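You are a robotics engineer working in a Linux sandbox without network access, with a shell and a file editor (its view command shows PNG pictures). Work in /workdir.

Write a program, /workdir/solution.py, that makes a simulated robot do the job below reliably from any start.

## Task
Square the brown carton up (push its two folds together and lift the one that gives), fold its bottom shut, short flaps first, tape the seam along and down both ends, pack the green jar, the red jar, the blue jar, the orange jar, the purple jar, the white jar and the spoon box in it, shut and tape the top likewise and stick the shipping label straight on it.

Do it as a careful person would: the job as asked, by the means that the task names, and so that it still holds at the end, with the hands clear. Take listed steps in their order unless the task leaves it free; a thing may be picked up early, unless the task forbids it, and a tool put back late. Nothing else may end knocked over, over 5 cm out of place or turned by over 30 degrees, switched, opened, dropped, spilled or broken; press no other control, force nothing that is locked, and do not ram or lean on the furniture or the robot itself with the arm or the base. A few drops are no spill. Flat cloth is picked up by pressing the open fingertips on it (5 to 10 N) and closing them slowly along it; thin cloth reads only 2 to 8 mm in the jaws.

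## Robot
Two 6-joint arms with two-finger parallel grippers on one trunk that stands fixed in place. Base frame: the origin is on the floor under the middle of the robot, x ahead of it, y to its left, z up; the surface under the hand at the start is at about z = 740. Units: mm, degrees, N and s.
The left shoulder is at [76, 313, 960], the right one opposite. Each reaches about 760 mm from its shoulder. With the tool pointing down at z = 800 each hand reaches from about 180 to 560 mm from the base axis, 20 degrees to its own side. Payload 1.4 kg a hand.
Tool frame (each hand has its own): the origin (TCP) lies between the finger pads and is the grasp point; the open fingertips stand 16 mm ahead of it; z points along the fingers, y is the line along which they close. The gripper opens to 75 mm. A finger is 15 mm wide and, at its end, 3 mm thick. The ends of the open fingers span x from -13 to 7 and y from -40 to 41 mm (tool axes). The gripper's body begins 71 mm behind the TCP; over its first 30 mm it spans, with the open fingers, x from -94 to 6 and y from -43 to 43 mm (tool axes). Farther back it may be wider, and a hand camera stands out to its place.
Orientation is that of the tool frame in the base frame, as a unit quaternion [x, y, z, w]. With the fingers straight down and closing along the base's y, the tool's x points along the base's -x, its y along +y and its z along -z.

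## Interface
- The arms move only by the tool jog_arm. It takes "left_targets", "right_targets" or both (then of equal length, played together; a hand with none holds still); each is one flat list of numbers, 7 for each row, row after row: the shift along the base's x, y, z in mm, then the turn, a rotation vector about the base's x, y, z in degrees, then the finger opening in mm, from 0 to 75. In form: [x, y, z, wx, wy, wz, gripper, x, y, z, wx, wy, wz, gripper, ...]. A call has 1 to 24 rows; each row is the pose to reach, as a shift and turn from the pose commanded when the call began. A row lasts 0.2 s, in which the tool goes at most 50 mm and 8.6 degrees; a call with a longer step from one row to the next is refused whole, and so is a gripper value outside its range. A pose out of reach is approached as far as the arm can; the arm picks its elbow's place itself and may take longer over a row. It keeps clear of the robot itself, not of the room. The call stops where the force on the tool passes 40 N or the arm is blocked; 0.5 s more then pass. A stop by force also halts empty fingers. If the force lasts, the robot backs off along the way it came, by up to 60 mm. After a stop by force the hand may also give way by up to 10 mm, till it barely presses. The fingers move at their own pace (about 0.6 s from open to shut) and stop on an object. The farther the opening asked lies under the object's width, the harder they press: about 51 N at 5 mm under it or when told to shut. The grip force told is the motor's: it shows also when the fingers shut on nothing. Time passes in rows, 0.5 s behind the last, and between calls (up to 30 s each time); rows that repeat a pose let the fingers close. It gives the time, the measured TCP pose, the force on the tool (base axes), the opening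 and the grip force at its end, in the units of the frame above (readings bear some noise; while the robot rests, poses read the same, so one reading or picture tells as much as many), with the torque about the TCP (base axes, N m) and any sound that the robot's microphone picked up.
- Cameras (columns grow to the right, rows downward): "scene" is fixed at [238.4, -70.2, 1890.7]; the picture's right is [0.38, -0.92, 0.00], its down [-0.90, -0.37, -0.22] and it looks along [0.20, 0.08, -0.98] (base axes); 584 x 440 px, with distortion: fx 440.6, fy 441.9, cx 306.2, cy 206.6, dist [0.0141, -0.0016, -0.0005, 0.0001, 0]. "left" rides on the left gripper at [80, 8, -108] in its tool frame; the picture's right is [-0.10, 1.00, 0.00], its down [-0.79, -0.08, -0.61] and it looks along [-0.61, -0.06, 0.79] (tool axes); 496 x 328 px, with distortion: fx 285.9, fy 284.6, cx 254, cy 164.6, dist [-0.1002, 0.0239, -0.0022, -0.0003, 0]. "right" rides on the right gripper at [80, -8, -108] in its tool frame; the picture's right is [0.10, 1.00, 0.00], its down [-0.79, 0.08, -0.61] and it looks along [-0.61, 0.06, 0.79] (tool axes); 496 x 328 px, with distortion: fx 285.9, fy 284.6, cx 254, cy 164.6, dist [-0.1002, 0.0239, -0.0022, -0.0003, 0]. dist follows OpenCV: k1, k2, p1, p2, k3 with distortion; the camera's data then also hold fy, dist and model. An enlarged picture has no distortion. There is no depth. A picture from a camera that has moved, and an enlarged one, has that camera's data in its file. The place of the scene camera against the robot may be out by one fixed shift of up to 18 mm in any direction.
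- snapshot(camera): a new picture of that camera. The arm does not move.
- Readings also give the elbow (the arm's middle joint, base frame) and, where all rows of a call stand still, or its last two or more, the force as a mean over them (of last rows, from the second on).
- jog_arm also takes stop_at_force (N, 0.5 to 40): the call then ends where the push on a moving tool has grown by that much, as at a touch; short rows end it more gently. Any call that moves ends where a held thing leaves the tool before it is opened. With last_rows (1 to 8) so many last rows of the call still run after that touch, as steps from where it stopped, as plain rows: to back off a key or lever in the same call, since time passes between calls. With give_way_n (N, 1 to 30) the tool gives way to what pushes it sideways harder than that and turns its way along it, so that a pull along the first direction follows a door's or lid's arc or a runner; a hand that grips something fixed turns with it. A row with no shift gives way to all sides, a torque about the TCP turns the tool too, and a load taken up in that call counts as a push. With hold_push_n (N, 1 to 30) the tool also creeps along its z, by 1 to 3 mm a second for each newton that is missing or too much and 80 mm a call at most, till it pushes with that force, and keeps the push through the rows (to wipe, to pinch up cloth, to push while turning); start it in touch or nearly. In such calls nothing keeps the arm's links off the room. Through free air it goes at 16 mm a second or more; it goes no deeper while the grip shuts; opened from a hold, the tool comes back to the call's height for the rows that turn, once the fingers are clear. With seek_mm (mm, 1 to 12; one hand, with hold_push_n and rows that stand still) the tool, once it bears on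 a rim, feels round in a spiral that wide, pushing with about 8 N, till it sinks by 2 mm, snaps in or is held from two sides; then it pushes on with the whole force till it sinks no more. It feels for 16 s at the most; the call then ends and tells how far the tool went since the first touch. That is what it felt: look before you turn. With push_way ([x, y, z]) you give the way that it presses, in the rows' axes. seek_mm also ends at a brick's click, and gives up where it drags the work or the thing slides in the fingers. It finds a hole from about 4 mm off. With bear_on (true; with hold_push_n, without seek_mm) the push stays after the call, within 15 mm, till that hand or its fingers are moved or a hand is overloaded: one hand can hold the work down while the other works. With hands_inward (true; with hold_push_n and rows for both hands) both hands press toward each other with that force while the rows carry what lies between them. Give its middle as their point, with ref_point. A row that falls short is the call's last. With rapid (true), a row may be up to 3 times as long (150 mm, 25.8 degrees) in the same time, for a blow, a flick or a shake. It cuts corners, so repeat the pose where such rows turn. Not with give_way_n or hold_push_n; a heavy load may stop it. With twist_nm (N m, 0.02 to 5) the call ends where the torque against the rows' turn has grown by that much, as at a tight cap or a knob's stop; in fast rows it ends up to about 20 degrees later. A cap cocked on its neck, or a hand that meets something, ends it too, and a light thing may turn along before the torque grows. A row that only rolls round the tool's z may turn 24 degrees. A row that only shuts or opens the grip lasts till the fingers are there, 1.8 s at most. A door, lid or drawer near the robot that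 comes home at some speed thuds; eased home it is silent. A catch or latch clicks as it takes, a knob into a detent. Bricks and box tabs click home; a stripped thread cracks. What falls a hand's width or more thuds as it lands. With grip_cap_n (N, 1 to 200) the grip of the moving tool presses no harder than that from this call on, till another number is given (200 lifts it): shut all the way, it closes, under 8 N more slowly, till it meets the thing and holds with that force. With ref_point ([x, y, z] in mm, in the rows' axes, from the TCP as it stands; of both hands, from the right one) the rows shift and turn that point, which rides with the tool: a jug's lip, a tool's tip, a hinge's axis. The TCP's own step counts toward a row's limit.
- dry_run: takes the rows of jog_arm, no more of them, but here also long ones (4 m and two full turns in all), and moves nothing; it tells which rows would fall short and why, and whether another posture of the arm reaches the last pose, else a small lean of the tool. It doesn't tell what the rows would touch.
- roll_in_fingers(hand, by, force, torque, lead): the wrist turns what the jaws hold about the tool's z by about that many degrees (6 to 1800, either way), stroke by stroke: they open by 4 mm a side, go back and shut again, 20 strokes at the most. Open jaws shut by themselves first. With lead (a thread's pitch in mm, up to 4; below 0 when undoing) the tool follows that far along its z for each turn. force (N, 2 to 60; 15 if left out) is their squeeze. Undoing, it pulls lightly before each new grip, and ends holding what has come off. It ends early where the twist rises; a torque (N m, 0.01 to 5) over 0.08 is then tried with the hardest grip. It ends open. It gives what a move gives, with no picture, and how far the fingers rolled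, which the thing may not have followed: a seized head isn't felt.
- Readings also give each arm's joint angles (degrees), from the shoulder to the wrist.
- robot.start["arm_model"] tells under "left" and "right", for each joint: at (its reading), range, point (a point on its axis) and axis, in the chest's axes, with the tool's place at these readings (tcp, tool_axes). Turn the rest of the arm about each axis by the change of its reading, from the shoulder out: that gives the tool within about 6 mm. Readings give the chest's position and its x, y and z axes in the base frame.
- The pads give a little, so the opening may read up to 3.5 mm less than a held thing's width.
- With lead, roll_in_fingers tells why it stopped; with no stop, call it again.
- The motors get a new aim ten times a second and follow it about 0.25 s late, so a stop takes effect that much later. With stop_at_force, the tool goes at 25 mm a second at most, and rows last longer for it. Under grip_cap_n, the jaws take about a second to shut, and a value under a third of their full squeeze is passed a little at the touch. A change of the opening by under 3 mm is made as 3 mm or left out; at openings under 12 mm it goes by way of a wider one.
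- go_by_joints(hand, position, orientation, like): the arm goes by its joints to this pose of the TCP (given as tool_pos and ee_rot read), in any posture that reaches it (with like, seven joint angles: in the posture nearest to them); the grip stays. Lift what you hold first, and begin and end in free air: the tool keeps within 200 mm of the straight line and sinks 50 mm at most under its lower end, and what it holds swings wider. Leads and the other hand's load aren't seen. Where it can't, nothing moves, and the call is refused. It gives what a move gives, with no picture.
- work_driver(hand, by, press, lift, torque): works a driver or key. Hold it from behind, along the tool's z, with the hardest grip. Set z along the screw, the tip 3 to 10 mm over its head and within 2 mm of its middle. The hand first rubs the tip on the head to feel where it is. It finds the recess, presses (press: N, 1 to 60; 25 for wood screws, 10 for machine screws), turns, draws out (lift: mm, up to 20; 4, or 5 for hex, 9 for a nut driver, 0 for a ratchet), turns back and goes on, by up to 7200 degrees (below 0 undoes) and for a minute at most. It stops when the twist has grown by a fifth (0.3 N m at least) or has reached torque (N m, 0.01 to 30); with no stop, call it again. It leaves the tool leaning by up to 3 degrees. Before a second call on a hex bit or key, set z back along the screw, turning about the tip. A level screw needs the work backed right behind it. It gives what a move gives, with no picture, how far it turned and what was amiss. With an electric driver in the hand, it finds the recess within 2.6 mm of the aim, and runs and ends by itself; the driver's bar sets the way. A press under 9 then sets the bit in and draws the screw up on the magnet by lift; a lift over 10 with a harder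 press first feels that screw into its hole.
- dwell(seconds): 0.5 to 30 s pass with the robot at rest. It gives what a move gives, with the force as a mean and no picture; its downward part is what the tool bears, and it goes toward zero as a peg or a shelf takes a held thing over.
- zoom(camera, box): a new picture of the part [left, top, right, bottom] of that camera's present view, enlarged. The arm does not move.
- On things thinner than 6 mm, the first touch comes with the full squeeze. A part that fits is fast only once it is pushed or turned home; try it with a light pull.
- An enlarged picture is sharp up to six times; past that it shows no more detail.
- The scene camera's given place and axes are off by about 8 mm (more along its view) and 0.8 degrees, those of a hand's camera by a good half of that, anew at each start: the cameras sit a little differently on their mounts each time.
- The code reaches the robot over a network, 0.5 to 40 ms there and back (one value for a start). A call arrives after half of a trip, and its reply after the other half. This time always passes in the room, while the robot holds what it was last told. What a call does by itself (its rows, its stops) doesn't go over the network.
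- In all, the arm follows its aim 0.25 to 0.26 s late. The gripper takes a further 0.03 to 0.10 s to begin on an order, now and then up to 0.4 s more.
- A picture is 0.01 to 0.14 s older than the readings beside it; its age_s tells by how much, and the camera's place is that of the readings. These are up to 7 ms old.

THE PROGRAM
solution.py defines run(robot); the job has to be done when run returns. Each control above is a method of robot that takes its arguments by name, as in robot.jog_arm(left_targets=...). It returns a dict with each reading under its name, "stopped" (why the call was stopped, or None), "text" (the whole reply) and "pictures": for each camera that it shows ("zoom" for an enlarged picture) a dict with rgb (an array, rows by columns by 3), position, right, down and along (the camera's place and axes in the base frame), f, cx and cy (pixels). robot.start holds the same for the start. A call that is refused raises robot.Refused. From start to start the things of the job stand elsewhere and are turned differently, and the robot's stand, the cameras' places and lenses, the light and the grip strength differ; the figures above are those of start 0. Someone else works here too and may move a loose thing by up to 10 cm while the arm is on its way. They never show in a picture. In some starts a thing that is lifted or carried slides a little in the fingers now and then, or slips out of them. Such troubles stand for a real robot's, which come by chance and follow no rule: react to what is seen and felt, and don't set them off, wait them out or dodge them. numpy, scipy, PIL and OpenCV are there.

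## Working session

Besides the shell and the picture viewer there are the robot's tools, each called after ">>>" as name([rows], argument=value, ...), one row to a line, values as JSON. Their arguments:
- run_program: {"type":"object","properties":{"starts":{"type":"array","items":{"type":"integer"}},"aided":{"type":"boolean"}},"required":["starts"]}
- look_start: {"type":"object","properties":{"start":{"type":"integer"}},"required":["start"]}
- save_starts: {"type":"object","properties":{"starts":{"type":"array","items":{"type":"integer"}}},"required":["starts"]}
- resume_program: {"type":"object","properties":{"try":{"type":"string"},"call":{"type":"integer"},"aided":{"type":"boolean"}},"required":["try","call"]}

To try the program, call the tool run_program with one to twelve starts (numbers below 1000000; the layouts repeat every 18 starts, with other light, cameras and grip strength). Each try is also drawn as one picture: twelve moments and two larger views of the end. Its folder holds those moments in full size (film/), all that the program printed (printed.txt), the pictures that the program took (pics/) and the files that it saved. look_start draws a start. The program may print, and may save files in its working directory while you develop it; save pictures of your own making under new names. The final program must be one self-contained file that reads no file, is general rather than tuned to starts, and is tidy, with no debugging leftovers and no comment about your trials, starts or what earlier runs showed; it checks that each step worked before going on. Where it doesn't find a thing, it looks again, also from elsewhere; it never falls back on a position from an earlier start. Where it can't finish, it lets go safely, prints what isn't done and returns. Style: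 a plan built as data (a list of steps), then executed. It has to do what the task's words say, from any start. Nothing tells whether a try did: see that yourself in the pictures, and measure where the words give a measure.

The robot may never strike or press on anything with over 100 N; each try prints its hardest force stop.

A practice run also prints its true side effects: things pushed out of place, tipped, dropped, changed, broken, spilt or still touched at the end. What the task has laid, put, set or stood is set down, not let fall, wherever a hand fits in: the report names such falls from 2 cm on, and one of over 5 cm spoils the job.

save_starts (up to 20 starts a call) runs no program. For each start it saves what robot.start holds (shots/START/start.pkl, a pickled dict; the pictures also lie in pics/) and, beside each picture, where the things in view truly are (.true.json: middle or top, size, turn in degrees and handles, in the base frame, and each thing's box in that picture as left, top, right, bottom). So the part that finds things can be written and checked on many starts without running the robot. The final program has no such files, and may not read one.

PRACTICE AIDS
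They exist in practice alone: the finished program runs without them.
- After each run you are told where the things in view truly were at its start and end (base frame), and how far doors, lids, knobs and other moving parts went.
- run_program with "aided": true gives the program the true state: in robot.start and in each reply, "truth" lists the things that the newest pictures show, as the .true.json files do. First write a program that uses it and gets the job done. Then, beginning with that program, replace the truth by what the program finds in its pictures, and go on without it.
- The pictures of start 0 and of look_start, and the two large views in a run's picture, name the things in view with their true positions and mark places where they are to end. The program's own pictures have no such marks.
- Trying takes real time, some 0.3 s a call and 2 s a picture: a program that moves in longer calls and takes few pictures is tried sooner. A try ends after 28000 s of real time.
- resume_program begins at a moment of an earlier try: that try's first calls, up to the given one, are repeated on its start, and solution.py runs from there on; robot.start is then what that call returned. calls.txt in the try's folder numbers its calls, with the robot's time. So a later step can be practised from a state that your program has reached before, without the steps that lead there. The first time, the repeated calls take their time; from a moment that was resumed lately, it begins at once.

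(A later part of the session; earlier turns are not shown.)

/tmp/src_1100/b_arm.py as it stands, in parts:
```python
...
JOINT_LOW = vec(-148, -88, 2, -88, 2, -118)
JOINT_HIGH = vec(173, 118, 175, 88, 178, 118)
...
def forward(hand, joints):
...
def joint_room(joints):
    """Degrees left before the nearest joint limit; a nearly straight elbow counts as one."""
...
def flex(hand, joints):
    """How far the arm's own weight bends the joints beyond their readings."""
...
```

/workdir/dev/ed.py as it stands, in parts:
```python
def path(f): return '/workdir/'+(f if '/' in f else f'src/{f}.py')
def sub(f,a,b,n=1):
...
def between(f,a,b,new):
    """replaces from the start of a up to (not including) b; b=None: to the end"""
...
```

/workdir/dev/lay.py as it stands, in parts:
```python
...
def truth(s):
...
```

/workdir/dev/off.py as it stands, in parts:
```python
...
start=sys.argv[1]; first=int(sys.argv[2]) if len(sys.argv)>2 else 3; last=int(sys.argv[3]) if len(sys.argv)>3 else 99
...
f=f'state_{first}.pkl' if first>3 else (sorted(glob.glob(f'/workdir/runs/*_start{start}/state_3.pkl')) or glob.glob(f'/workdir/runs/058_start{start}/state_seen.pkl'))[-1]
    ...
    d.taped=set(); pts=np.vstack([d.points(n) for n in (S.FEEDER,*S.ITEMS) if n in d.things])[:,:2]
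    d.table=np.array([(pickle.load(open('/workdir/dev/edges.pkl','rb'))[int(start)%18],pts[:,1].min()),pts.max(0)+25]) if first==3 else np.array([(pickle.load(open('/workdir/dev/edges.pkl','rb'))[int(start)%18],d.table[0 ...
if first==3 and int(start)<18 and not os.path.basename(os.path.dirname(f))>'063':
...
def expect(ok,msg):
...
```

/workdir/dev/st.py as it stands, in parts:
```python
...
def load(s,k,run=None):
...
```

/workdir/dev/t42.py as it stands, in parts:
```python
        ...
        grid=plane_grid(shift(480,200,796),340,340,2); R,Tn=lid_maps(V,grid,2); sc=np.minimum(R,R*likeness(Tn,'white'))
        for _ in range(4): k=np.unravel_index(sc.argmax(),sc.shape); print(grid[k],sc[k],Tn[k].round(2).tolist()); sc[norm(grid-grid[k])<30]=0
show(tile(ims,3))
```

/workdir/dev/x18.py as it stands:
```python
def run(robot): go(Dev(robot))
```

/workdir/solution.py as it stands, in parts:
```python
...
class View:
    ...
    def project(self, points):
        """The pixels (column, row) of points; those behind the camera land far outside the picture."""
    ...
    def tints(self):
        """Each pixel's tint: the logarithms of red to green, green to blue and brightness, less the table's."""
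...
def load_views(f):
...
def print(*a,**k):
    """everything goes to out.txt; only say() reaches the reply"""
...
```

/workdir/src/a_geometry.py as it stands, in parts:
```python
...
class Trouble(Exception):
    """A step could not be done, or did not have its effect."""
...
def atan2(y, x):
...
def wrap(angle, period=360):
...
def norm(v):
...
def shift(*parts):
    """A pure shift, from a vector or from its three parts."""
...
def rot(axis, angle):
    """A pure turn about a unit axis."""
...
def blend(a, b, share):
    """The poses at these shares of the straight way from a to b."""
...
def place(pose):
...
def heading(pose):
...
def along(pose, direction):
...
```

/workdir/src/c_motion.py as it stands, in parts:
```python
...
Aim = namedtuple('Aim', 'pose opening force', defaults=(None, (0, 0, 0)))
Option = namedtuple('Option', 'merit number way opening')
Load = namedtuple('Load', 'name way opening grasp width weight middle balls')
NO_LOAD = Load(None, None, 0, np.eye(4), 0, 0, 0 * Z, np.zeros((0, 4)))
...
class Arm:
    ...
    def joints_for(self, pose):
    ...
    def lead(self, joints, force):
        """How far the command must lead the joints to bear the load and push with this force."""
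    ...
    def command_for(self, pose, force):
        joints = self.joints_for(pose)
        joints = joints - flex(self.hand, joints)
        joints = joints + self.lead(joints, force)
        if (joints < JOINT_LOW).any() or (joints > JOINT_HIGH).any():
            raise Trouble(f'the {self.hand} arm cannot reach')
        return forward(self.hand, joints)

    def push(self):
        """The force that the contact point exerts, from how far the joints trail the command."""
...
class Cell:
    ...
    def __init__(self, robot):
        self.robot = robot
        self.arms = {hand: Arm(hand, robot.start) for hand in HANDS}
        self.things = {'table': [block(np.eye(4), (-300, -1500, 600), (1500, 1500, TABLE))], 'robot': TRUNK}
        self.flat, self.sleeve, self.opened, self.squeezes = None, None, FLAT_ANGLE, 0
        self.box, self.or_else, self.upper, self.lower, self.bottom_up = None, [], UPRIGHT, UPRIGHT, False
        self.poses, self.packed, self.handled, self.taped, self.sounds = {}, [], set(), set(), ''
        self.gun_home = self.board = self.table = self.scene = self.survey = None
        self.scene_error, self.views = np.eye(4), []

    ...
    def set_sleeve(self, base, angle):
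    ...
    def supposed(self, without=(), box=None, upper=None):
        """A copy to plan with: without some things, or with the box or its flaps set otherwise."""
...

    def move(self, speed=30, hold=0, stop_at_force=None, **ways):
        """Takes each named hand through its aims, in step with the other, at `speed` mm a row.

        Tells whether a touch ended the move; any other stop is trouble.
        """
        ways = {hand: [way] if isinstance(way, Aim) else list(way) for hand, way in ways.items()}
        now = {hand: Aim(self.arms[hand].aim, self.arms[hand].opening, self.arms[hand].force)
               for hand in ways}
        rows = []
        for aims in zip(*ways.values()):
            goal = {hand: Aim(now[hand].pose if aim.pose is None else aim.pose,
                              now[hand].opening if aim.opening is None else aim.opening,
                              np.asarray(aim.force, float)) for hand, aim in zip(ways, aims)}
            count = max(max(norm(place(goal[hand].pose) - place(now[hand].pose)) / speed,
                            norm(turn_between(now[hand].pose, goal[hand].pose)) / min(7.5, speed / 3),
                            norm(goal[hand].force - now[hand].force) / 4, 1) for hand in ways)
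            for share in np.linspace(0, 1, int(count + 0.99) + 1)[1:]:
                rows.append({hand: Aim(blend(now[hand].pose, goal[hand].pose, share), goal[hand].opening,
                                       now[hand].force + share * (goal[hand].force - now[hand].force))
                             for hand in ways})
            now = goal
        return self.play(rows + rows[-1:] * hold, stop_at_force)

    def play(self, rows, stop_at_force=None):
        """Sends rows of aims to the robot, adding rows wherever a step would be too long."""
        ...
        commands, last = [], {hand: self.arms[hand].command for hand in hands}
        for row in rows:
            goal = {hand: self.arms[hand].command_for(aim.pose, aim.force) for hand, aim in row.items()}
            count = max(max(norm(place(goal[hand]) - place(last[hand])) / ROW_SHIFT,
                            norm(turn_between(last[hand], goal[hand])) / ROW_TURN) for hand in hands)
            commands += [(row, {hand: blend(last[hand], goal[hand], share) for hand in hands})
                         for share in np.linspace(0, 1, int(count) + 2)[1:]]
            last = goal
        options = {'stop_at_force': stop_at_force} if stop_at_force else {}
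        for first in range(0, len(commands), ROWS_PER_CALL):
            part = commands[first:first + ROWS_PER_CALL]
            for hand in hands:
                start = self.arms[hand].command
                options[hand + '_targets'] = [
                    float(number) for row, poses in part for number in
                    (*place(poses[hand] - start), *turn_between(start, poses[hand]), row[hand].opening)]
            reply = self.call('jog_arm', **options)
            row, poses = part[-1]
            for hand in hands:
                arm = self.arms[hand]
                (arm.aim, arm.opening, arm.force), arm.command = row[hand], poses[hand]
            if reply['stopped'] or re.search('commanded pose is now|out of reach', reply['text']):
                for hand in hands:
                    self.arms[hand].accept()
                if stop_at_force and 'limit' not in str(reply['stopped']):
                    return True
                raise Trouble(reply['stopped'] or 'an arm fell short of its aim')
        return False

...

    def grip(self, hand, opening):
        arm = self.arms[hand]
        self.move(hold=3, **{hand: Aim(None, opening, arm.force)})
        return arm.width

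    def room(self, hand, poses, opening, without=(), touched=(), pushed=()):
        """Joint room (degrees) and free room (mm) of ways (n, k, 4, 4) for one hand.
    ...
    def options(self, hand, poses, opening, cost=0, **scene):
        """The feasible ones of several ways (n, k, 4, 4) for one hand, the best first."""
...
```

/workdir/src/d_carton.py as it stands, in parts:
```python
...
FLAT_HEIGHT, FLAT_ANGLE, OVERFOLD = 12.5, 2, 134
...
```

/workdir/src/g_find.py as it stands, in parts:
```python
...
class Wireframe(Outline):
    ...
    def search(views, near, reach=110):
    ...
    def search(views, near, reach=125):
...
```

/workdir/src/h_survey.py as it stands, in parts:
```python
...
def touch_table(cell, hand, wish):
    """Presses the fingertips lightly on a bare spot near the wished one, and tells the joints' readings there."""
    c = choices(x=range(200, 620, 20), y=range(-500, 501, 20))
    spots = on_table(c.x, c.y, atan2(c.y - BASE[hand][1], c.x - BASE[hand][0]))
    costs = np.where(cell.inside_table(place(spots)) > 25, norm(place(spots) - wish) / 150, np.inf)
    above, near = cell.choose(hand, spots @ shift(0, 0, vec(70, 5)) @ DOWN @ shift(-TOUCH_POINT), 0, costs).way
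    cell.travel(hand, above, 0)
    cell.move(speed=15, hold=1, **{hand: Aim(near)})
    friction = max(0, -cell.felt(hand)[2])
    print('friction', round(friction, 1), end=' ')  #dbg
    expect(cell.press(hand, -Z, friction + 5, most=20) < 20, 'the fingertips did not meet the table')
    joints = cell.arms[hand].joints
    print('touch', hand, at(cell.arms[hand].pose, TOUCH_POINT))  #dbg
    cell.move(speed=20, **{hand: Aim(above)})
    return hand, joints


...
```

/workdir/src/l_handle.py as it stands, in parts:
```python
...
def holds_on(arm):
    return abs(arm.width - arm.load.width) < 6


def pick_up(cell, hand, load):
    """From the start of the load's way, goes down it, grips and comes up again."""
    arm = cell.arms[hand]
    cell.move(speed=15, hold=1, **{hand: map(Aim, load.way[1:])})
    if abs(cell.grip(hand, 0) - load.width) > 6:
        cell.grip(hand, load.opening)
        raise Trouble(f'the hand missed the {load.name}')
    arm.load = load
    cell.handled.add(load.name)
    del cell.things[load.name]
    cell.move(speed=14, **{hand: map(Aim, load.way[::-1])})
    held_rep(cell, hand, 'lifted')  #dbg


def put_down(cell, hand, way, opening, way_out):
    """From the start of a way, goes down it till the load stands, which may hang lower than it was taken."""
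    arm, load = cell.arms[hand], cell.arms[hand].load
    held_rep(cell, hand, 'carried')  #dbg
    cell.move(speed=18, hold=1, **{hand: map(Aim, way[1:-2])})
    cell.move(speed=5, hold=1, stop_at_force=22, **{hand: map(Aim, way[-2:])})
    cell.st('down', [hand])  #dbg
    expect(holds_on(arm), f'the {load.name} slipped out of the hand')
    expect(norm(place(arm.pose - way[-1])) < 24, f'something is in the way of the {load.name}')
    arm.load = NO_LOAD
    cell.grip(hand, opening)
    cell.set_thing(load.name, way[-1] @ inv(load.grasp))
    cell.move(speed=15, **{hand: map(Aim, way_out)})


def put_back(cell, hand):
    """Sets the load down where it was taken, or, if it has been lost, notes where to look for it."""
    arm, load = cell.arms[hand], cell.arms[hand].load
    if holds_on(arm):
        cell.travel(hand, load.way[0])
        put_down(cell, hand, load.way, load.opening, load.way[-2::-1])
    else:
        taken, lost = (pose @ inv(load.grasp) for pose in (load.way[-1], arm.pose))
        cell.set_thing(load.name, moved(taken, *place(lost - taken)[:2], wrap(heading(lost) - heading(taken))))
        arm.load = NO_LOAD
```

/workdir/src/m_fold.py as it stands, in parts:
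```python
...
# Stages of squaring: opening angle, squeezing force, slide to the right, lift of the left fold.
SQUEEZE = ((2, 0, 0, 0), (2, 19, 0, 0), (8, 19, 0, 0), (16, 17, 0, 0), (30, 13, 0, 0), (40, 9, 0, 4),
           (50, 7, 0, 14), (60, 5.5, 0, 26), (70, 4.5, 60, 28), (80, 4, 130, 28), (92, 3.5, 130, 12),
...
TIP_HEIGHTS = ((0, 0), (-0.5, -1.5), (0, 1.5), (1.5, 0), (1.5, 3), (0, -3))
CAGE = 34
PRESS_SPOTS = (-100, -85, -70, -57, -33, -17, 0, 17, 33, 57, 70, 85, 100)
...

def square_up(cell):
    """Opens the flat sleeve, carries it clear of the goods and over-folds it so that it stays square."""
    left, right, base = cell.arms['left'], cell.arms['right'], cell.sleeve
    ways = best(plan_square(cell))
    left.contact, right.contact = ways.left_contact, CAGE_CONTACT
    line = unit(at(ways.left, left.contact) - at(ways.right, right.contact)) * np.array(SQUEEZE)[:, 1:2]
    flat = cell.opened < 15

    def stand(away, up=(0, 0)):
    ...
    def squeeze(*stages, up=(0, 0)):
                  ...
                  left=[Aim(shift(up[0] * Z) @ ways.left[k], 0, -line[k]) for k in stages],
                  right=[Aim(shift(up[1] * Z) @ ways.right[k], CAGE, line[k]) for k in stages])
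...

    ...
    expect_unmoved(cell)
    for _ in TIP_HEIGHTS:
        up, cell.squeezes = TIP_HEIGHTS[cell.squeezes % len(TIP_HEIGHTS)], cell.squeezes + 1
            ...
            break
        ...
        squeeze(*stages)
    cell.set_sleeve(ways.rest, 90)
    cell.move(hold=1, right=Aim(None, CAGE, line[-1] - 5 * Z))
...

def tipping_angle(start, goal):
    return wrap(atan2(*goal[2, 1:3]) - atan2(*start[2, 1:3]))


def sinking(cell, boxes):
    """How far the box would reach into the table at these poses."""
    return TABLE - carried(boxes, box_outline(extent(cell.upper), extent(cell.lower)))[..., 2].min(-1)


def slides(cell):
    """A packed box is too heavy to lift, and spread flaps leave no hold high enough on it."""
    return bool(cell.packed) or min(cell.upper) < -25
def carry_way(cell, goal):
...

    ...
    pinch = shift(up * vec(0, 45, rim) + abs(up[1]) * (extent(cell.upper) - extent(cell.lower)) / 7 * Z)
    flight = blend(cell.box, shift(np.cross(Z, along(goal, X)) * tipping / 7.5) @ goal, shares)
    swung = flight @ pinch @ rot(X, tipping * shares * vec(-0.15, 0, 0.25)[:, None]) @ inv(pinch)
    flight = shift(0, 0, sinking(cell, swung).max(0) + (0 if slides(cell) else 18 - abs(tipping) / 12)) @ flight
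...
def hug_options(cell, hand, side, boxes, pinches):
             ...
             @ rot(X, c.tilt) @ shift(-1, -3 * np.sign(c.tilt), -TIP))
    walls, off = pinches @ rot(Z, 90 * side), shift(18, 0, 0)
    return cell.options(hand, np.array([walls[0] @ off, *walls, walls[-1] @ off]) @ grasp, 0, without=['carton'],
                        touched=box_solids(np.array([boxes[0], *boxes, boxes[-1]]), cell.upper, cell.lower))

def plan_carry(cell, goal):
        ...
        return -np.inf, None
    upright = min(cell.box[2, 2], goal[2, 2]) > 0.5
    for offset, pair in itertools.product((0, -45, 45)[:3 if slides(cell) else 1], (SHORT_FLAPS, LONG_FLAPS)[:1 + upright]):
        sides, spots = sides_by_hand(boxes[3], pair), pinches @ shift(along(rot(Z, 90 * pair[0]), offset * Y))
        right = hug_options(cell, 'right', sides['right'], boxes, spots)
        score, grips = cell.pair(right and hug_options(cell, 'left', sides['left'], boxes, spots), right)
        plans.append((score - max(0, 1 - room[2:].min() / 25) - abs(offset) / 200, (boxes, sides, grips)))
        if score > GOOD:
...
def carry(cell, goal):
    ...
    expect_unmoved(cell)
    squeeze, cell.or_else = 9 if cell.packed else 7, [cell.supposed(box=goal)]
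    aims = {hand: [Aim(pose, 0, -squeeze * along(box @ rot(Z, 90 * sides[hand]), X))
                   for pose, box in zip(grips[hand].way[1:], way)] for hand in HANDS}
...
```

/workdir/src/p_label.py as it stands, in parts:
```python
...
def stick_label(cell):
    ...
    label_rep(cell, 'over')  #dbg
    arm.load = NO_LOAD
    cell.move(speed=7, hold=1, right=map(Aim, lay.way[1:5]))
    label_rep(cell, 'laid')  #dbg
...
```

```bash
cd /workdir; sed -n '669,675p' runs/064_start51/calls.txt | cut -c1-200; ls runs/064_start51/pics | tail -40 | tr '\n' ' '; cat src/n_tape.py | sed -n 1,234p
```

```text
669 1248.4 s jog_arm
670 1249.9 s jog_arm
671 1252.8 s jog_arm
672 1252.8 s snapshot
673 1253.9 s jog_arm
674 1253.9 s snapshot
675 1255.4 s jog_arm
784_left.json 784_left.png 788_left.json 788_left.png 792_left.json 792_left.png 796_left.json 796_left.png 800_left.json 800_left.png 804_left.json 804_left.png 809_left.json 809_left.png 811_scene.json 811_scene.png 816_scene.json 816_scene.png 819_left.json 819_left.png 823_right.json 823_right.png 827_left.json 827_left.png 831_left.json 831_left.png 835_left.json 835_left.png 839_left.json 839_left.png 843_left.json 843_left.png 847_left.json 847_left.png 851_left.json 851_left.png 856_left.json 856_left.png 858_scene.json 858_scene.png # ---------------------------------------------------------------------------------------------
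# The tape gun. Its frame lies in the middle of the handle, x toward the roller, and z is up
# while it lies on the table.
# ---------------------------------------------------------------------------------------------

GUN_LEVEL, HANDLE_WIDTH = 29, 22
ROLLER = vec(235, -32, 0)
GUN_BALLS = np.array([(x, 0, 0, 17) for x in (-42, -15, 15, 45)]
                     + [(128.7 + 34 * cos(a), 28.3 + 34 * sin(a), z, 21) for a in range(0, 360, 45) for z in (-9, 9)]
                     + [(x, y, z, 10) for x, y in ((80, -15), (150, -22), (195, -25), (222, -15), (235, -32))
                        for z in (-19, 17)])


def gun_solids(gun):
    return [block(gun, (-58, -11, -GUN_LEVEL), (75, 11, 18)), drum(gun @ shift(128.7, 28.3, -GUN_LEVEL), 54, 60),
            block(gun, (150, -45, -GUN_LEVEL), (248, 10, 26))]


def gun_grasp(turned, lean, reach=30):
    """The tool's pose on the handle; `turned` puts the hand's camera on the roller's side."""
    return shift(reach, 0, -19) @ rot(Y, -np.asarray(lean)) @ rot(Z, 180 * turned) @ DOWN @ shift(0, 0, -TIP)


TAPE_GRASP, TURN_GRASP = gun_grasp(1, 20), gun_grasp(0, 0)


# The stations of a strip up one end, along the seam and down the other end: the roller's way along
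# the seam and its height over the lid, the handle's elevation, and the push along and upward.
# At the corners the push turns later than the way, or the roller would be caught under them.
TAPE_WAY = np.array([
    (-151, -40, 92, 0, 0), (-126, -52, 92, 0, 0), (-126, -52, 92, 7, 0), (-126, -45, 92, 7, 2.5),
    (-126, -15, 90, 6.5, 2.5), (-126, -5, 90, 5, 2.5), (-120, 8, 90, 4.5, 2), (-104, 13, 90, 2.5, 0),
    (-98, 12.5, 90, 2, -7), (-55, 12.5, 90, 1.5, -7.5), (-5, 12.5, 88, 1.5, -7.5), (30, 12.5, 72, 1.5, -7.5),
    (65, 12.5, 54, 1.5, -7.5), (98, 12.5, 46, 1.5, -7), (106, 12.5, 45, 2, -5), (124, 4, 43, 2, -3.5),
    (128, -10, 41, 0, -2.5), (126, -12, 40, -7, -2), (126, -52, 40, -7, -2), (134, -52, 66, -4, 0),
    (161, -42, 66, 0, 0), (165, 20, 66, 0, 0)])
STUCK, CLIMBED, TACKED, CROSSED, ROUNDED, DOWN_END, CUT = 2, 7, 10, 12, 16, 18, 19
ON_FIRST_END = -117


def tape_way(seam):
    """The gun's poses and pushes at the stations; `seam` lies on the shut flaps, x the way of travel."""
    way, up, raised, ahead, upward = TAPE_WAY.T
    guns = seam @ shift(way, 0, up) @ rot(Y, 180 - raised) @ rot(X, -90) @ shift(-ROLLER)
    return guns, along(seam, vec(ahead, 0, upward))


def gun_lifts(grasps):
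    """Ways down onto the handle for these tool poses."""
    return shift(0, 0, vec(70, 40, 20, 0)) @ grasps


def gun_access(cell, gun, grasp):
    """The merit of taking or laying the gun at this pose with this grasp."""
    room = gap(carried(gun, GUN_BALLS), cell.solids('table', GUN))
    joint, free = cell.room('right', gun_lifts(gun @ grasp)[None], 50, without=[GUN])
    return float(merit(joint[0], min(free[0], 2 * room)))


def parking_spots(cell):
    """Where the gun can be laid so that the hand can take it both ways round, the best first."""
    c = choices(turn=range(30, 100, 10), x=range(-90, 91, 30), y=range(-120, 61, 20))
    spots = cell.gun_home @ shift(c.x, c.y, 0) @ rot(Z, c.turn)
    room = gap(carried(spots[:, 0], GUN_BALLS), cell.solids('table', GUN))
    overhang = np.maximum(0, 50 - cell.inside_table(at(spots[:, 0], (128.7, 28.3, 0))))
    cost = 1 - np.clip(room / 30, 0, 1) + overhang / 20 + (np.hypot(c.x, c.y + 120) / 500 + c.turn / 400).ravel()
    ways = np.concatenate([gun_lifts(spots @ grasp) for grasp in (TURN_GRASP, TAPE_GRASP)], 1)
    return [spots[option.number, 0]
            for option in cell.options('right', ways, 50, np.where(room > 8, cost, np.inf), without=[GUN])]


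def take_gun(cell, grasp):
    gun = cell.poses[GUN]
    cell.travel('right', gun_lifts(gun @ grasp)[0], 50)
    found = gun_search(cell)([take_view(cell, 'right')], gun, 0)
    print('gun check', found.sure, I(place(found.pose) - place(gun)))  #dbg
    expect(found.sure and norm(place(found.pose - gun)) < 10, 'the tape gun is no longer where it was')
    pick_up(cell, 'right', Load(GUN, gun_lifts(gun @ grasp), 50, grasp, HANDLE_WIDTH, 4.6, vec(120, 12, 0), GUN_BALLS))


def lay_gun(cell, gun):
    way = gun_lifts(gun @ cell.arms['right'].load.grasp)
    cell.travel('right', way[0])
    put_down(cell, 'right', way, 50, way[:1])


def park_gun(cell, suits=lambda pose: 0):
    """Turns the gun on the table; of the best spots it takes the one that `suits` most."""
    spots = parking_spots(cell)[:30]
    spot = best(*((suits(spot) - number / 100, spot) for number, spot in enumerate(spots)))
    print('park', len(spots), I(place(spot)), I(heading(spot)))  #dbg
    take_gun(cell, TURN_GRASP)
    lay_gun(cell, spot)
    find_gun(cell)


def lid(box):
    """The frame in the middle of the shut upper flaps, x along the seam toward the left hand."""
    return box @ rot(Z, 90 * sides_by_hand(box, SHORT_FLAPS)['left']) @ shift(0, 0, LONG_WALL / 2 + CARD)


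def lid_solid(seam):
    return block(seam, (-LONG / 2 - CARD, -SHORT / 2 - CARD, -LONG_WALL), (LONG / 2 + CARD, SHORT / 2 + CARD, 0))


# Fingertips coming down on the lid: their heights and, where each takes one of the long flaps,
# their opening and the force that the flaps need.
DESCENT, SPREAD, FLAP_SPRINGS = vec(75, 38, 25, 12, 0), vec(66, 66, 54, 46, 42), vec(0, 0, 4, 8, 11)


def press_options(cell, hand, seam, spots, opening, others, count=1):
    """The best ways for fingertips to come down on one of these spots of the lid, clear of the other arm's balls."""
    shut = not np.any(opening)
    c = choices(spot=range(len(spots)), spin=range(0, 360, 30 if shut else 180), lean=range(-60, 61, 15),
                tilt=range(-60, 61, 20) if shut else (0,))
    x, y = np.array(spots, float)[c.spot.astype(int)].transpose(2, 0, 1)
    poses = seam @ shift(x, y, DESCENT) @ rot(X, c.tilt) @ rot(Y, c.lean) @ rot(Z, c.spin) @ DOWN @ shift(-1, 0, -TIP)
    kept = []
    for option in cell.options(hand, poses, opening, np.hypot(c.lean, c.tilt) / 150, without=['carton'],
                               touched=[lid_solid(seam)]):
        if len(kept) >= count and option.merit < kept[count - 1].merit:
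            break
        apart = arms_apart(others[::2, None], arm_balls(hand, option.way[::4], np.max(opening))).min()
        if apart > 8:
            kept.append(option._replace(merit=option.merit - max(0, 0.9 - apart / 35)))
            kept.sort(key=lambda option: -option.merit)
    return kept[:count]


def bear_down(cell, hand, option, force, springs=(0, 0, 0, 0, 0)):
    """From the start of a way, comes down on the lid, which resists with the forces `springs`, and stays there."""
    aims = [Aim(pose, opening, -spring * Z) for pose, opening, spring in zip(option.way, option.opening, springs)]
    cell.move(speed=10, **{hand: [*aims, Aim(None, None, -0.8 * force * Z)]})
    cell.press(hand, -Z, force, most=8)
    cell.st('borne', [hand])  #dbg
    expect(norm(at(cell.arms[hand].pose - option.way[-1], TIP * Z)) < 32, f'the {hand} hand slid off the lid')


def let_up(cell, hand, sideways=0 * Z):
    pose = cell.arms[hand].aim
    cell.move(speed=12, **{hand: [Aim(None), Aim(shift(0, 0, 12) @ pose), Aim(shift(sideways + 60 * Z) @ pose)]})


def plan_tape(cell):
    """The merit of taping the box where it stands, and the left hand's two holds."""
    arm, seam = cell.arms['right'], lid(cell.box)
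    guns, _ = tape_way(seam)
    poses = guns @ TAPE_GRASP
    balls = np.concatenate([arm_balls('right', poses, HANDLE_WIDTH), carried(guns, GUN_BALLS)], -2)
    joints = arm.joints_for(poses)
    score = merit(joint_room(joints).min(), min(gap(balls, cell.solids('carton', GUN)).min(),
                                                arm.trunk_room(joints).min()))
    if np.isfinite(score):
        first = press_options(cell, 'left', seam, [(72, 0), (86, 0)], SPREAD, balls[:TACKED + 1])
        second = press_options(cell, 'left', seam, [(x, -55) for x in (-70, -25, 25)], 0, balls[CROSSED:])
        if first and second:
            return weakest(score, first[0].merit, second[0].merit), (first[0], second[0])
    return -np.inf, None


def tape(cell):
    """Runs a strip over the seam with the gun in the right hand, feeling for the box's two ends.

    The left hand holds the flaps shut till the strip does, then the box, and takes up the roller's push.
    """
    left, right, start = cell.arms['left'], cell.arms['right'], cell.box
    first, second = best(plan_tape(cell))
    ahead = along(lid(start), X)
    print('tape', [o.merit.round(2) for o in (first, second)])  #dbg

    def roll(station, end, share=0, speed=8, hold=1):
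        seam = lid(cell.box)
        guns, pushes = (part[station + 1:end + 1] for part in tape_way(seam))
        ways = {'right': [Aim(gun @ TAPE_GRASP, None, push) for gun, push in zip(guns, pushes)]}
        if share:
            ways['left'] = [Aim(None, None, left.force * Z - share * (push @ ahead) * ahead) for push in pushes]
        cell.move(speed=speed, hold=hold, **ways)
        tape_rep(cell, seam, end, 230 * (end in (TACKED, DOWN_END, CUT)))  #dbg
        return at(inv(seam) @ right.pose, right.contact)

    cell.travel('left', first.way[0], first.opening[0])
    expect_unmoved(cell)
    bear_down(cell, 'left', first, 21, FLAP_SPRINGS * (cell.upper != SHUT))
    cell.or_else = [cell.supposed()]
    cell.set_box(upper=SHUT)
    cell.travel('right', tape_way(lid(start))[0][0] @ TAPE_GRASP)
    held_rep(cell, 'right', 'at start')  #dbg
    right.contact, cell.sounds = at(inv(TAPE_GRASP), ROLLER), ''
    slid = roll(-1, STUCK, 0.7, speed=10, hold=4)[0] - ON_FIRST_END
    if abs(slid) > 10:
        cell.set_box(shift(slid * ahead) @ cell.box)
        roll(STUCK - 1, STUCK, 0.7, hold=4)
    roll(STUCK, CLIMBED, 0.7, speed=7)
    cell.catch_up('right', Z)
    expect('rip' in cell.sounds, 'the tape did not stick')
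    roll(CLIMBED, TACKED, 0.7)
    cell.or_else = []
    let_up(cell, 'left', 40 * ahead)
    cell.go_home('left')
    roll(TACKED, CROSSED, speed=9)
    second = second._replace(way=shift(place(cell.box - start)) @ second.way)
    cell.travel('left', second.way[0], 0)
    bear_down(cell, 'left', second, 16)
    for station in (CROSSED, *[ROUNDED - 3] * 4):
        if roll(station, ROUNDED, 0.6)[2] < -3:
            break
        cell.set_box(shift(14 * ahead) @ cell.box)
    cell.catch_up('right', -Z)
    for station in (ROUNDED, DOWN_END - 1, DOWN_END - 1):
        depth = -roll(station, DOWN_END, 0.6)[2]
        roll(DOWN_END, CUT, 0.6)
        if 'snap' in cell.sounds:
            break
        cell.set_box(shift(-4 * ahead) @ cell.box)
    roll(CUT, CUT + 1, 0.6)
    let_up(cell, 'left')
    cell.go_home('left')
    roll(CUT + 1, CUT + 2, speed=15)
    right.contact = TIP * Z
    expect('snap' in cell.sounds, 'the tape was not cut')
    expect(depth > 36, 'the tape did not go down the far end')
    cell.taped.add(cell.bottom_up)


def tape_shows(cell):
    """Whether the last views show a strip that lies on both flaps all along the seam."""
    grid, shown = at(lid(cell.box), vec(np.arange(-100, 101, 10)[:, None], vec(-47, -9, 9, 47), 0)), False
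    for view in (cell.scene, *cell.views):
        brown, clear = view.sample(view.tints(), grid)[..., :2].sum(-1), view.sample(view.clear, grid) > 0.99
        shown = shown | (brown[:, 1:3] - brown[:, ::3] > 0.25) & clear[:, 1:3] & clear[:, ::3]
    print('tape shows', shown.mean(0) * 100)  #dbg
    return shown.mean(0).min() > 0.7
```

```bash
cd /workdir; dev/b.sh dev/x18.py; cat > /tmp/sauce.py <<'E'
import sys; sys.path.insert(0,'/workdir')
from solution import *
V=[v for v in load_views('runs/064_start51/views.pkl') if 688<=v.n<=720 and hasattr(v,'hand')]
ims=[]
for v in V:
    t=v.truth.get('green jar')
    if not t: continue
    p=v.project(np.array(t['centre'],float)[None])[0]; print(v.n,t['centre'],t['tilt'],t.get('yaw'),p)
    x,y=np.int32(p); 
    if 0<x<496 and 0<y<328:
        im=np.pad(v.rgb,((70,70),(70,70),(0,0)))[y:y+140,x:x+140]; ims.append(cv2.resize(im,(420,420)))
v=V[0]; T=v.tints()
for q in((170,55),(180,70),(185,60),(190,50),(165,72),(175,45),(145,50)): print(q,T[q[1],q[0]]*100)
cv2.imwrite('pics/m.png',np.hstack(ims[:4])[...,::-1])
E
python3 /tmp/sauce.py; sed -n 1,191p src/a_geometry.py | grep -n "^def \|^class \|^import\|^from\|^[A-Z]"
```

```text
691 [540.0, 277.0, 763.0] 91 -123.0 [172.   70.3]
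695 [540.0, 277.0, 763.0] 91 -123.0 [235.3  23.8]
699 [540.0, 277.0, 763.0] 91 -123.0 [457.9 230.3]
703 [540.0, 277.0, 763.0] 91 -123.0 [338.9 250.6]
707 [540.0, 277.0, 763.0] 91 -123.0 [340.1  72.9]
711 [540.0, 277.0, 763.0] 91 -123.0 [229.7 191. ]
715 [540.0, 277.0, 763.0] 91 -123.0 [323.4 129.5]
719 [540.0, 277.0, 763.0] 91 -123.0 [177.5  60.6]
(170, 55) [17.2 40.5 -9.6]
(180, 70) [17.8 49.6 -5.6]
(185, 60) [15.9 43.4 -9.6]
(190, 50) [  6.2  24.5 -18.1]
(165, 72) [ 3.   7.4 14.2]
(175, 45) [  5.9  22.2 -19. ]
(145, 50) [-54.9  56.1 -17.3]
3:Lengths are in mm, angles in degrees, forces in N. A pose is a 4 x 4 matrix in the base frame;
7:import copy
8:import itertools
9:import re
10:from collections import namedtuple
11:from functools import partial
13:import cv2
14:import numpy as np
15:from scipy import ndimage, sparse
16:from scipy.optimize import least_squares
17:from scipy.spatial.transform import Rotation
20:class Trouble(Exception):
24:def expect(holds, otherwise):
33:X, Y, Z = np.eye(3)
34:DOWN = np.diag([-1.0, 1.0, -1.0, 1.0])
35:TABLE = 740.0
36:WORK = np.array([410, -20, TABLE])
39:def vec(*parts):
43:def sin(angle):
47:def cos(angle):
51:def atan2(y, x):
55:def wrap(angle, period=360):
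59:def norm(v):
63:def unit(v):
67:def shift(*parts):
75:def rot(axis, angle):
83:def twist(numbers):
91:def turn_between(a, b):
97:def blend(a, b, share):
105:def inv(pose):
113:def place(pose):
117:def heading(pose):
121:def along(pose, direction):
125:def at(pose, point):
129:def on_table(x, y, yaw=0):
133:def choices(**ranges):
139:Solid = namedtuple('Solid', 'pose half rounding', defaults=(0,))
142:def block(pose, low, high):
148:def drum(pose, radius, height):
153:def gap(balls, solids):
166:def corner_distance(x, y):
171:def gap_between(a, b):
181:def portions(numbers, size):
186:def carried(pose, balls):
```

View /workdir/pics/m.png

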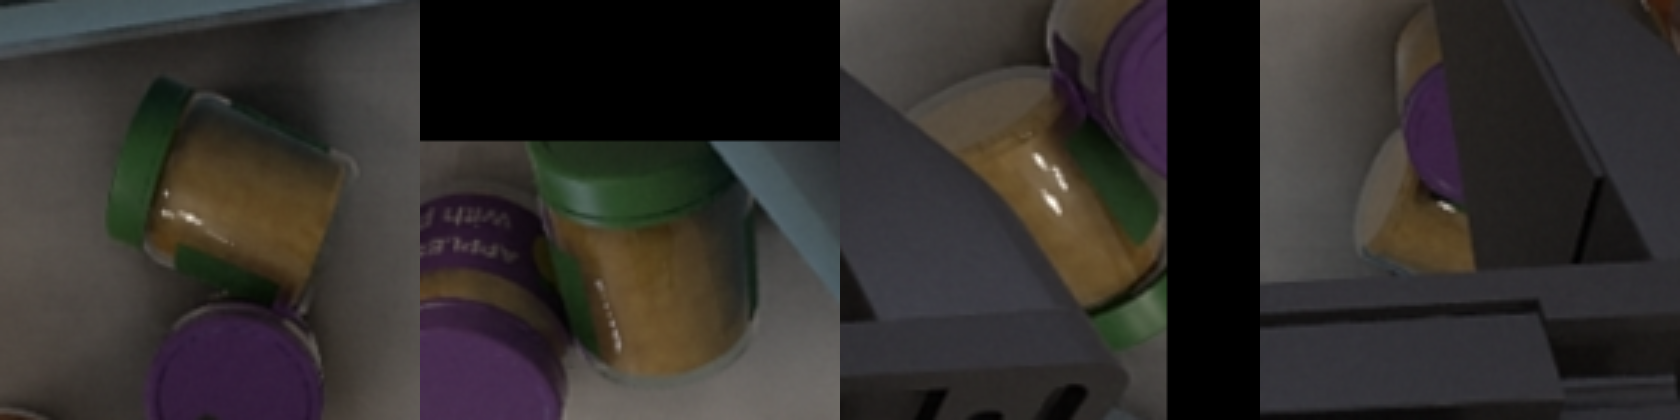

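```bash
cd /workdir; cp -r src /tmp/src_1500; cat > /tmp/e.py <<'E'
import sys; sys.path.insert(0,'/workdir/dev'); from ed import *
# ---- motion: grip cap, clipped lead
sub('c_motion',"""Load = namedtuple('Load', 'name way opening grasp width weight middle balls')""",
"""FULL_GRIP = 200
Load = namedtuple('Load', 'name way opening grasp width weight middle balls grip', defaults=(FULL_GRIP,))""")
sub('c_motion',"""        joints = joints - flex(self.hand, joints)
        joints = joints + self.lead(joints, force)
        if (joints < JOINT_LOW).any() or (joints > JOINT_HIGH).any():
            raise Trouble(f'the {self.hand} arm cannot reach')
        return forward(self.hand, joints)
""","""        joints = joints - flex(self.hand, joints)
        expect((joints > JOINT_LOW - 2).all() and (joints < JOINT_HIGH + 2).all(), f'the {self.hand} arm cannot reach')
        return forward(self.hand, np.clip(joints + self.lead(joints, force), JOINT_LOW + 0.3, JOINT_HIGH - 0.3))
""")
sub('c_motion',"def move(self, speed=30, hold=0, stop_at_force=None, **ways):","def move(self, speed=30, hold=0, stop_at_force=None, grip_cap_n=None, **ways):")
sub('c_motion',"""        return self.play(rows + rows[-1:] * hold, stop_at_force)

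    def play(self, rows, stop_at_force=None):""","""        return self.play(rows + rows[-1:] * hold, stop_at_force=stop_at_force, grip_cap_n=grip_cap_n)

    def play(self, rows, **options):""")
sub('c_motion',"""        options = {'stop_at_force': stop_at_force} if stop_at_force else {}
""","""        options = {name: value for name, value in options.items() if value}
""")
sub('c_motion',"""                if stop_at_force and 'limit' not in str(reply['stopped']):""",
"""                if 'stop_at_force' in options and not re.search('limit|left the tool', str(reply['stopped'])):""")
sub('c_motion',"""    def grip(self, hand, opening):
        arm = self.arms[hand]
        self.move(hold=3, **{hand: Aim(None, opening, arm.force)})
""","""    def grip(self, hand, opening, force=None):
        arm = self.arms[hand]
        self.move(hold=3, grip_cap_n=force, **{hand: Aim(None, opening, arm.force)})
""")
sub('c_motion',"""        self.flat, self.sleeve, self.opened, self.squeezes = None, None, FLAT_ANGLE, 0
""","""        self.flat, self.sleeve, self.opened, self.squeezes = None, None, FLAT_ANGLE, []
""")
sub('c_motion',"""        self.poses, self.packed, self.handled, self.taped, self.sounds = {}, [], set(), set(), ''
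""","""        self.poses, self.packed, self.handled, self.lost, self.taped, self.sounds = {}, {}, set(), set(), set(), ''
""")
# ---- handling
sub('l_handle',"""    return abs(arm.width - arm.load.width) < 6
""","""    return -6 - arm.load.width / 8 < arm.width - arm.load.width < 6
""")
sub('l_handle',"abs(cell.grip(hand, 0) - load.width) > 6","abs(cell.grip(hand, 0, load.grip) - load.width) > 6")
sub('l_handle',"""    cell.move(speed=18, hold=1, **{hand: map(Aim, way[1:-2])})
    cell.move(speed=5, hold=1, stop_at_force=22, **{hand: map(Aim, way[-2:])})
""","""    high = (place(way - way[-1])[:, 2] > 30).sum()
    cell.move(speed=18, hold=1, **{hand: map(Aim, way[1:high])})
    cell.move(speed=5, hold=1, stop_at_force=22, **{hand: map(Aim, way[high:])})
""")
sub('l_handle',"< 24, f'something","< 20, f'something")
sub('l_handle',"    cell.move(speed=15, **{hand: map(Aim, way_out)})","    cell.move(speed=15, grip_cap_n=FULL_GRIP, **{hand: map(Aim, way_out)})")
sub('l_handle',"""        arm.load = NO_LOAD
""" .join(['wrap(heading(lost) - heading(taken))))\n','']),"""wrap(heading(lost) - heading(taken))))
        cell.lost.add(load.name)
        arm.load = NO_LOAD
""")
# ---- feeling the table
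sub('h_survey',"""    cell.move(speed=15, hold=1, **{hand: Aim(near)})
""","""    expect(not cell.move(speed=5, hold=1, stop_at_force=22, **{hand: Aim(near)}), 'something is in the way')
""")
# ---- squaring
between('m_fold',"SQUEEZE = (","CAGE = 34",'''SQUEEZE = ((2, 0, 0, 0), (2, 19, 0, 0), (8, 19, 0, 0), (16, 19, 0, 0), (30, 19, 0, 0), (30, 13, 0, 0), (40, 9, 0, 4),
           (50, 7, 0, 14), (60, 5.5, 0, 26), (70, 4.5, 60, 28), (80, 4, 130, 28), (92, 3.5, 130, 12),
           (104, 3, 130, 0))
TOO_LOW, TOO_HIGH = 1, -1
''')
sub('m_fold',"""def square_up(cell):""",'''def tip_heights(squeezes):
    """How far to raise the two fingertips after these failed squeezes: too high slips, too low tilts the sleeve."""
    steps = np.where(np.diff(squeezes, prepend=squeezes[:1]), 0.7, 1.4)
    return (0, -0.5, 0, 1.5)[len(squeezes) % 4], np.clip(steps @ squeezes, -4, 4)


def square_up(cell):''')
between('m_fold',"    for _ in TIP_HEIGHTS:","    cell.set_sleeve(ways.rest, 90)",'''    for _ in range(4):
        up = tip_heights(cell.squeezes)
        print('tips', up)  #dbg
        cell.move(speed=18, hold=1, **stand(6 if flat else 20, up))
        cell.move(hold=1, **stand(-1.5, up))
        if not flat:
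            break
        if 'FAKE' in globals(): break  #dbg
        length = squeeze(1, up=up)
        expect(norm(right.push()) > 8, 'the hands missed the folds')
        shrunk, slipped = length - squeeze(2, 3, 4, 5, up=up), norm(right.push()) < 5
        print('shrunk', round(shrunk, 1))  #dbg
        if shrunk > 3 and not slipped:
            break
        cell.squeezes.append(TOO_HIGH if slipped else TOO_LOW)
        expect(not slipped, 'a fingertip slipped over the fold')
        squeeze(3, 2, 1, 0, up=up)
    else:
        raise Trouble('the sleeve did not open')
    cell.set_sleeve(base, 30)
    squeeze(6, 7, 8)
    expect('FAKE' in globals() or norm(right.push()) > 2.5, 'the sleeve fell shut again')
    squeeze(9, 10)
    squeeze(11, 12)
''')
# ---- carrying
sub('m_fold',"""def tipping_angle(start, goal):
    return wrap(atan2(*goal[2, 1:3]) - atan2(*start[2, 1:3]))
""","""def tipping_angle(start, goal):
    return wrap(atan2(*goal[2, 1:3]) - atan2(*start[2, 1:3]))


def turning_angle(start, goal):
    return wrap(heading(goal) - heading(start))


def hug_force(cell):
    return 12 if cell.packed else 11
""")
sub('m_fold',"""    flight = blend(cell.box, shift(np.cross(Z, along(goal, X)) * tipping / 7.5) @ goal, shares)
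""","""    landing = place(goal) + np.cross(Z, along(goal, X)) * tipping / 7.5
    flight = (shift(np.linspace(place(cell.box), landing, 5)) @ rot(Z, shares * turning_angle(cell.box, goal))
              @ shift(-place(cell.box)) @ cell.box @ rot(X, shares * tipping))
""")
sub('m_fold',"""    walls, off = pinches @ rot(Z, 90 * side), shift(18, 0, 0)
    return cell.options(hand, np.array([walls[0] @ off, *walls, walls[-1] @ off]) @ grasp, 0, without=['carton'],
""","""    arm, walls, off = cell.arms[hand], pinches @ rot(Z, 90 * side), shift(18, 0, 0)
    joints = arm.joints_for(walls[::2] @ grasp)
    strained = joint_room(joints + arm.lead(joints, -hug_force(cell) * along(walls[::2], X))).min(-1)
    return cell.options(hand, np.array([walls[0] @ off, *walls, walls[-1] @ off]) @ grasp, 0,
                        np.where(strained > -2, np.maximum(0, 3 - strained) / 5, np.inf), without=['carton'],
""")
sub('m_fold',"""    upright = min(cell.box[2, 2], goal[2, 2]) > 0.5
""","""    upright = min(cell.box[2, 2], goal[2, 2]) > 0.5
    cost = max(0, 1 - room[2:].min() / 25) + abs(turning_angle(cell.box, goal) * tipping_angle(cell.box, goal)) / 9000
""")
sub('m_fold',"score - max(0, 1 - room[2:].min() / 25) - abs(offset) / 200","score - cost - abs(offset) / 200")
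sub('m_fold',"""    squeeze, cell.or_else = 9 if cell.packed else 7, [cell.supposed(box=goal)]
    aims = {hand: [Aim(pose, 0, -squeeze * along""","""    cell.or_else = [cell.supposed(box=goal)]
    aims = {hand: [Aim(pose, 0, -hug_force(cell) * along""")
E
python3 /tmp/e.py; cat dev/ed.py; sed -n 139,170p src/a_geometry.py; grep -n "LYING\b" src/*.py | head -3; grep -n "cell.packed\|\.packed" src/*.py dev/aid.py dev/off.py dev/st.py | cut -c1-140
```

```text
def path(f): return '/workdir/'+(f if '/' in f else f'src/{f}.py')
def sub(f,a,b,n=1):
    f=path(f); s=open(f).read(); assert s.count(a)>=1,(f,a); assert n==0 or s.count(a)==n,(f,a,s.count(a)); open(f,'w').write(s.replace(a,b))
def between(f,a,b,new):
    """replaces from the start of a up to (not including) b; b=None: to the end"""
    f=path(f); s=open(f).read(); assert s.count(a)==1,(f,a,s.count(a)); i=s.index(a); j=len(s) if b is None else s.index(b,i+1); open(f,'w').write(s[:i]+new+s[j:])
Solid = namedtuple('Solid', 'pose half rounding', defaults=(0,))


def block(pose, low, high):
    """The solid between two corners given in this frame."""
    low, high = np.asarray(low, float), np.asarray(high, float)
    return Solid(pose @ shift((low + high) / 2), np.abs(high - low) / 2)


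def drum(pose, radius, height):
    """An upright cylinder standing on the origin of this frame."""
    return Solid(pose @ shift(0, 0, height / 2), vec(radius, radius, height / 2), radius)


def gap(balls, solids):
    """The least room between balls (..., n, 4: centre and radius) and the solids."""
    columns = np.swapaxes(balls, -1, -2).astype('float32', order='C')
    radii = columns[..., 3, :].copy()
    columns[..., 3, :] = 1
    least = np.full(radii.shape, 999, 'float32')
    for pose, half, rounding in solids:
        local = np.abs(np.float32(inv(pose)[..., :3, :]) @ columns) - np.float32(half - rounding * (X + Y))[:, None]
        x, y, z = np.moveaxis(local, -2, 0)
        least = np.minimum(least, corner_distance(corner_distance(x, y) - rounding, z))
    return np.float64((least - radii).min(-1))


def corner_distance(x, y):
    """The signed distance from the quadrant where x and y are both negative."""
    return np.sqrt(np.maximum(x, 0) ** 2 + np.maximum(y, 0) ** 2) + np.minimum(np.maximum(x, y), 0)


src/d_carton.py:12:LYING = shift(0, 0, SHORT / 2 + CARD) @ rot(Z, 90) @ rot(X, 90)
src/g_find.py:212:            found = box_search(cell.supposed(box=near @ LYING))(views, near @ LYING)
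src/g_find.py:214:                return Found(found.pose @ inv(LYING), True, [90])
src/c_motion.py:103:        self.poses, self.packed, self.handled, self.lost, self.taped, self.sounds = {}, {}, set(), set(), set(), ''
src/m_fold.py:143:    return 12 if cell.packed else 11
src/m_fold.py:153:    return bool(cell.packed) or min(cell.upper) < -25
src/q_steps.py:223:    cell.packed.append(name)
dev/aid.py:87:    F=inv(d.gauge@floor(d.box)); print('   packed',' '.join(f"{n[0]}{I(at(F,d.truth[n]['centre']))}t{d.truth[n]['tilt']}{'' if
```

```bash
cd /workdir; grep -h -A1 "squeezed(5, 6, 7)" runs/06[234]*/out.txt | grep -v "^--" | paste - - | python3 -c "
import sys,re,numpy as np
for l in sys.stdin:
    F=[np.linalg.norm([float(x) for x in f.split()]) for f in re.findall(r'F\[([^\]]*)\]',l)]; print('%.1f/%.1f:%s'%(*F,re.search(r'lw=(\d+)',l)[1]),end='  ')
"; echo; cat dev/off.py | cut -c1-200
```

```text
4.2/4.6:59  3.9/4.9:58  5.2/6.8:56  4.3/4.4:57  5.1/8.5:56  5.0/7.0:57  4.0/5.5:58  5.0/6.5:56  4.6/6.2:60  0.6/1.4:2  5.2/8.8:57  4.4/7.2:56  5.3/6.7:58  5.4/7.0:56  5.0/7.2:61  6.0/9.0:57  5.0/6.7:56  5.0/6.0:55  4.5/6.8:55  4.8/5.9:56  5.6/8.7:56  4.9/5.1:58  5.5/7.6:57  3.7/3.5:58  4.8/7.8:57  4.7/6.5:55  2.1/1.0:2  4.0/0.3:2  5.4/6.8:56  
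"""plans the whole job offline from a recorded 'seen' state: no physics, perception assumed right.  off.py START [first [last]]"""
import sys,glob,pickle,os,time,numpy as np
sys.path.insert(0,'/workdir'); import solution as S
start=sys.argv[1]; first=int(sys.argv[2]) if len(sys.argv)>2 else 3; last=int(sys.argv[3]) if len(sys.argv)>3 else 99
os.makedirs(f'/tmp/off{start}',exist_ok=True); os.chdir(f'/tmp/off{start}')
f=f'state_{first}.pkl' if first>3 else (sorted(glob.glob(f'/workdir/runs/*_start{start}/state_3.pkl')) or glob.glob(f'/workdir/runs/058_start{start}/state_seen.pkl'))[-1]
if len(sys.argv)>4: f=glob.glob(f'/workdir/runs/{sys.argv[4]}_start{start}/state_{first}.pkl')[0]
d=object.__new__(S.Dev); d.__dict__.update(S.unplain(pickle.load(open(f,'rb')))); d.log=[]; d.or_else=[]
for a in d.arms.values(): a.stopped=False
if 'items' in d.__dict__:
    d.poses=dict(d.items); d.handled=set(); d.sounds=''; d.poses[S.GUN]=d.gun; d.poses[S.FEEDER]=d.label; d.things[S.GUN]=d.things.pop('gun'); d.things[S.FEEDER]=d.things.pop('feeder'); del d.items
if 'seen' in f: d.flat=d.sleeve; d.bottom_up=False
if not hasattr(d,'taped'):
    d.taped=set(); pts=np.vstack([d.points(n) for n in (S.FEEDER,*S.ITEMS) if n in d.things])[:,:2]
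    d.table=np.array([(pickle.load(open('/workdir/dev/edges.pkl','rb'))[int(start)%18],pts[:,1].min()),pts.max(0)+25]) if first==3 else np.array([(pickle.load(open('/workdir/dev/edges.pkl','rb'))[int(
if first==3 and int(start)<18 and not os.path.basename(os.path.dirname(f))>'063':
    grid,m,_=S.unplain(pickle.load(open('/tmp/clut.pkl','rb')))[int(start)]; pa,n=S.ndimage.label(m)
    d.things['clutter']=[S.block(np.eye(4),(*p.min(0)[:2]-5,740),(*p.max(0)[:2]+5,812)) for k in range(n) if len(p:=grid[pa==k+1])>120]
    if start=='11': d.set_thing('red jar',S.on_table(*d.truth['red jar']['centre'][:2]))
d.squeezes=0; d.upper=tuple(d.upper); d.lower=tuple(d.lower)
class Fake:
    class Refused(Exception): pass
    def __init__(s): s.T={h:a.command for h,a in d.arms.items()}; s.r={'t':d.t}; s.jog_arm(**{h+'_targets':[0]*6+[a.opening] for h,a in d.arms.items()})
    def jog_arm(s,**kw):
        for h in S.HANDS:
            if h+'_targets' in kw:
                rows=np.reshape(kw[h+'_targets'],(-1,7)); n=len(rows); r=rows[-1]; T=S.twist([0,0,0,*r[3:6]])@s.T[h]; T[:3,3]=s.T[h][:3,3]+r[:3]; s.T[h]=T; q=S.inverse(h,T)
                s.r.update({h+'_tool_pos':list(T[:3,3]),h+'_ee_rot':list(S.Rotation.from_matrix(T[:3,:3]).as_quat()),h+'_width':r[6],h+'_joint angles':[*q[:2],0,*q[2:]]})
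        s.r.update(t=s.r['t']+.5+.2*n,stopped=None,text='',pictures={}); return dict(s.r)
    def dwell(s,seconds): return dict(s.r,**{h+'_mean force':[0,0,0] for h in S.HANDS})
d.robot=Fake(); S.FAKE=True; S.TRIES=1
def expect(ok,msg):
    if not ok and ('room' in msg or 'free way' in msg or 'reach' in msg): raise S.Trouble(msg)
S.expect=expect; nop=lambda *a,**k:None
S.find_box=lambda c:setattr(c,'or_else',[]); S.expect_unmoved=S.held_rep=S.pack_rep=S.take_view=S.tape_rep=S.label_rep=nop
S.find_sleeve=S.find_item=S.find_label=lambda c,*a:c.go_home(*S.HANDS); S.find_gun=lambda c:c.go_home('right')
S.item_search=S.gun_search=lambda *a:(lambda v,near,r=0:S.Found(near,True)); S.Dev.zoom_at=S.Dev.st=S.Dev.ang=S.Dev.snap=nop; S.Dev.grip=lambda c,h,o:(S.Cell.grip(c,h,o),np.nan)[1]; S.holds_on=S.tape_
S.go(d,first,last)
```

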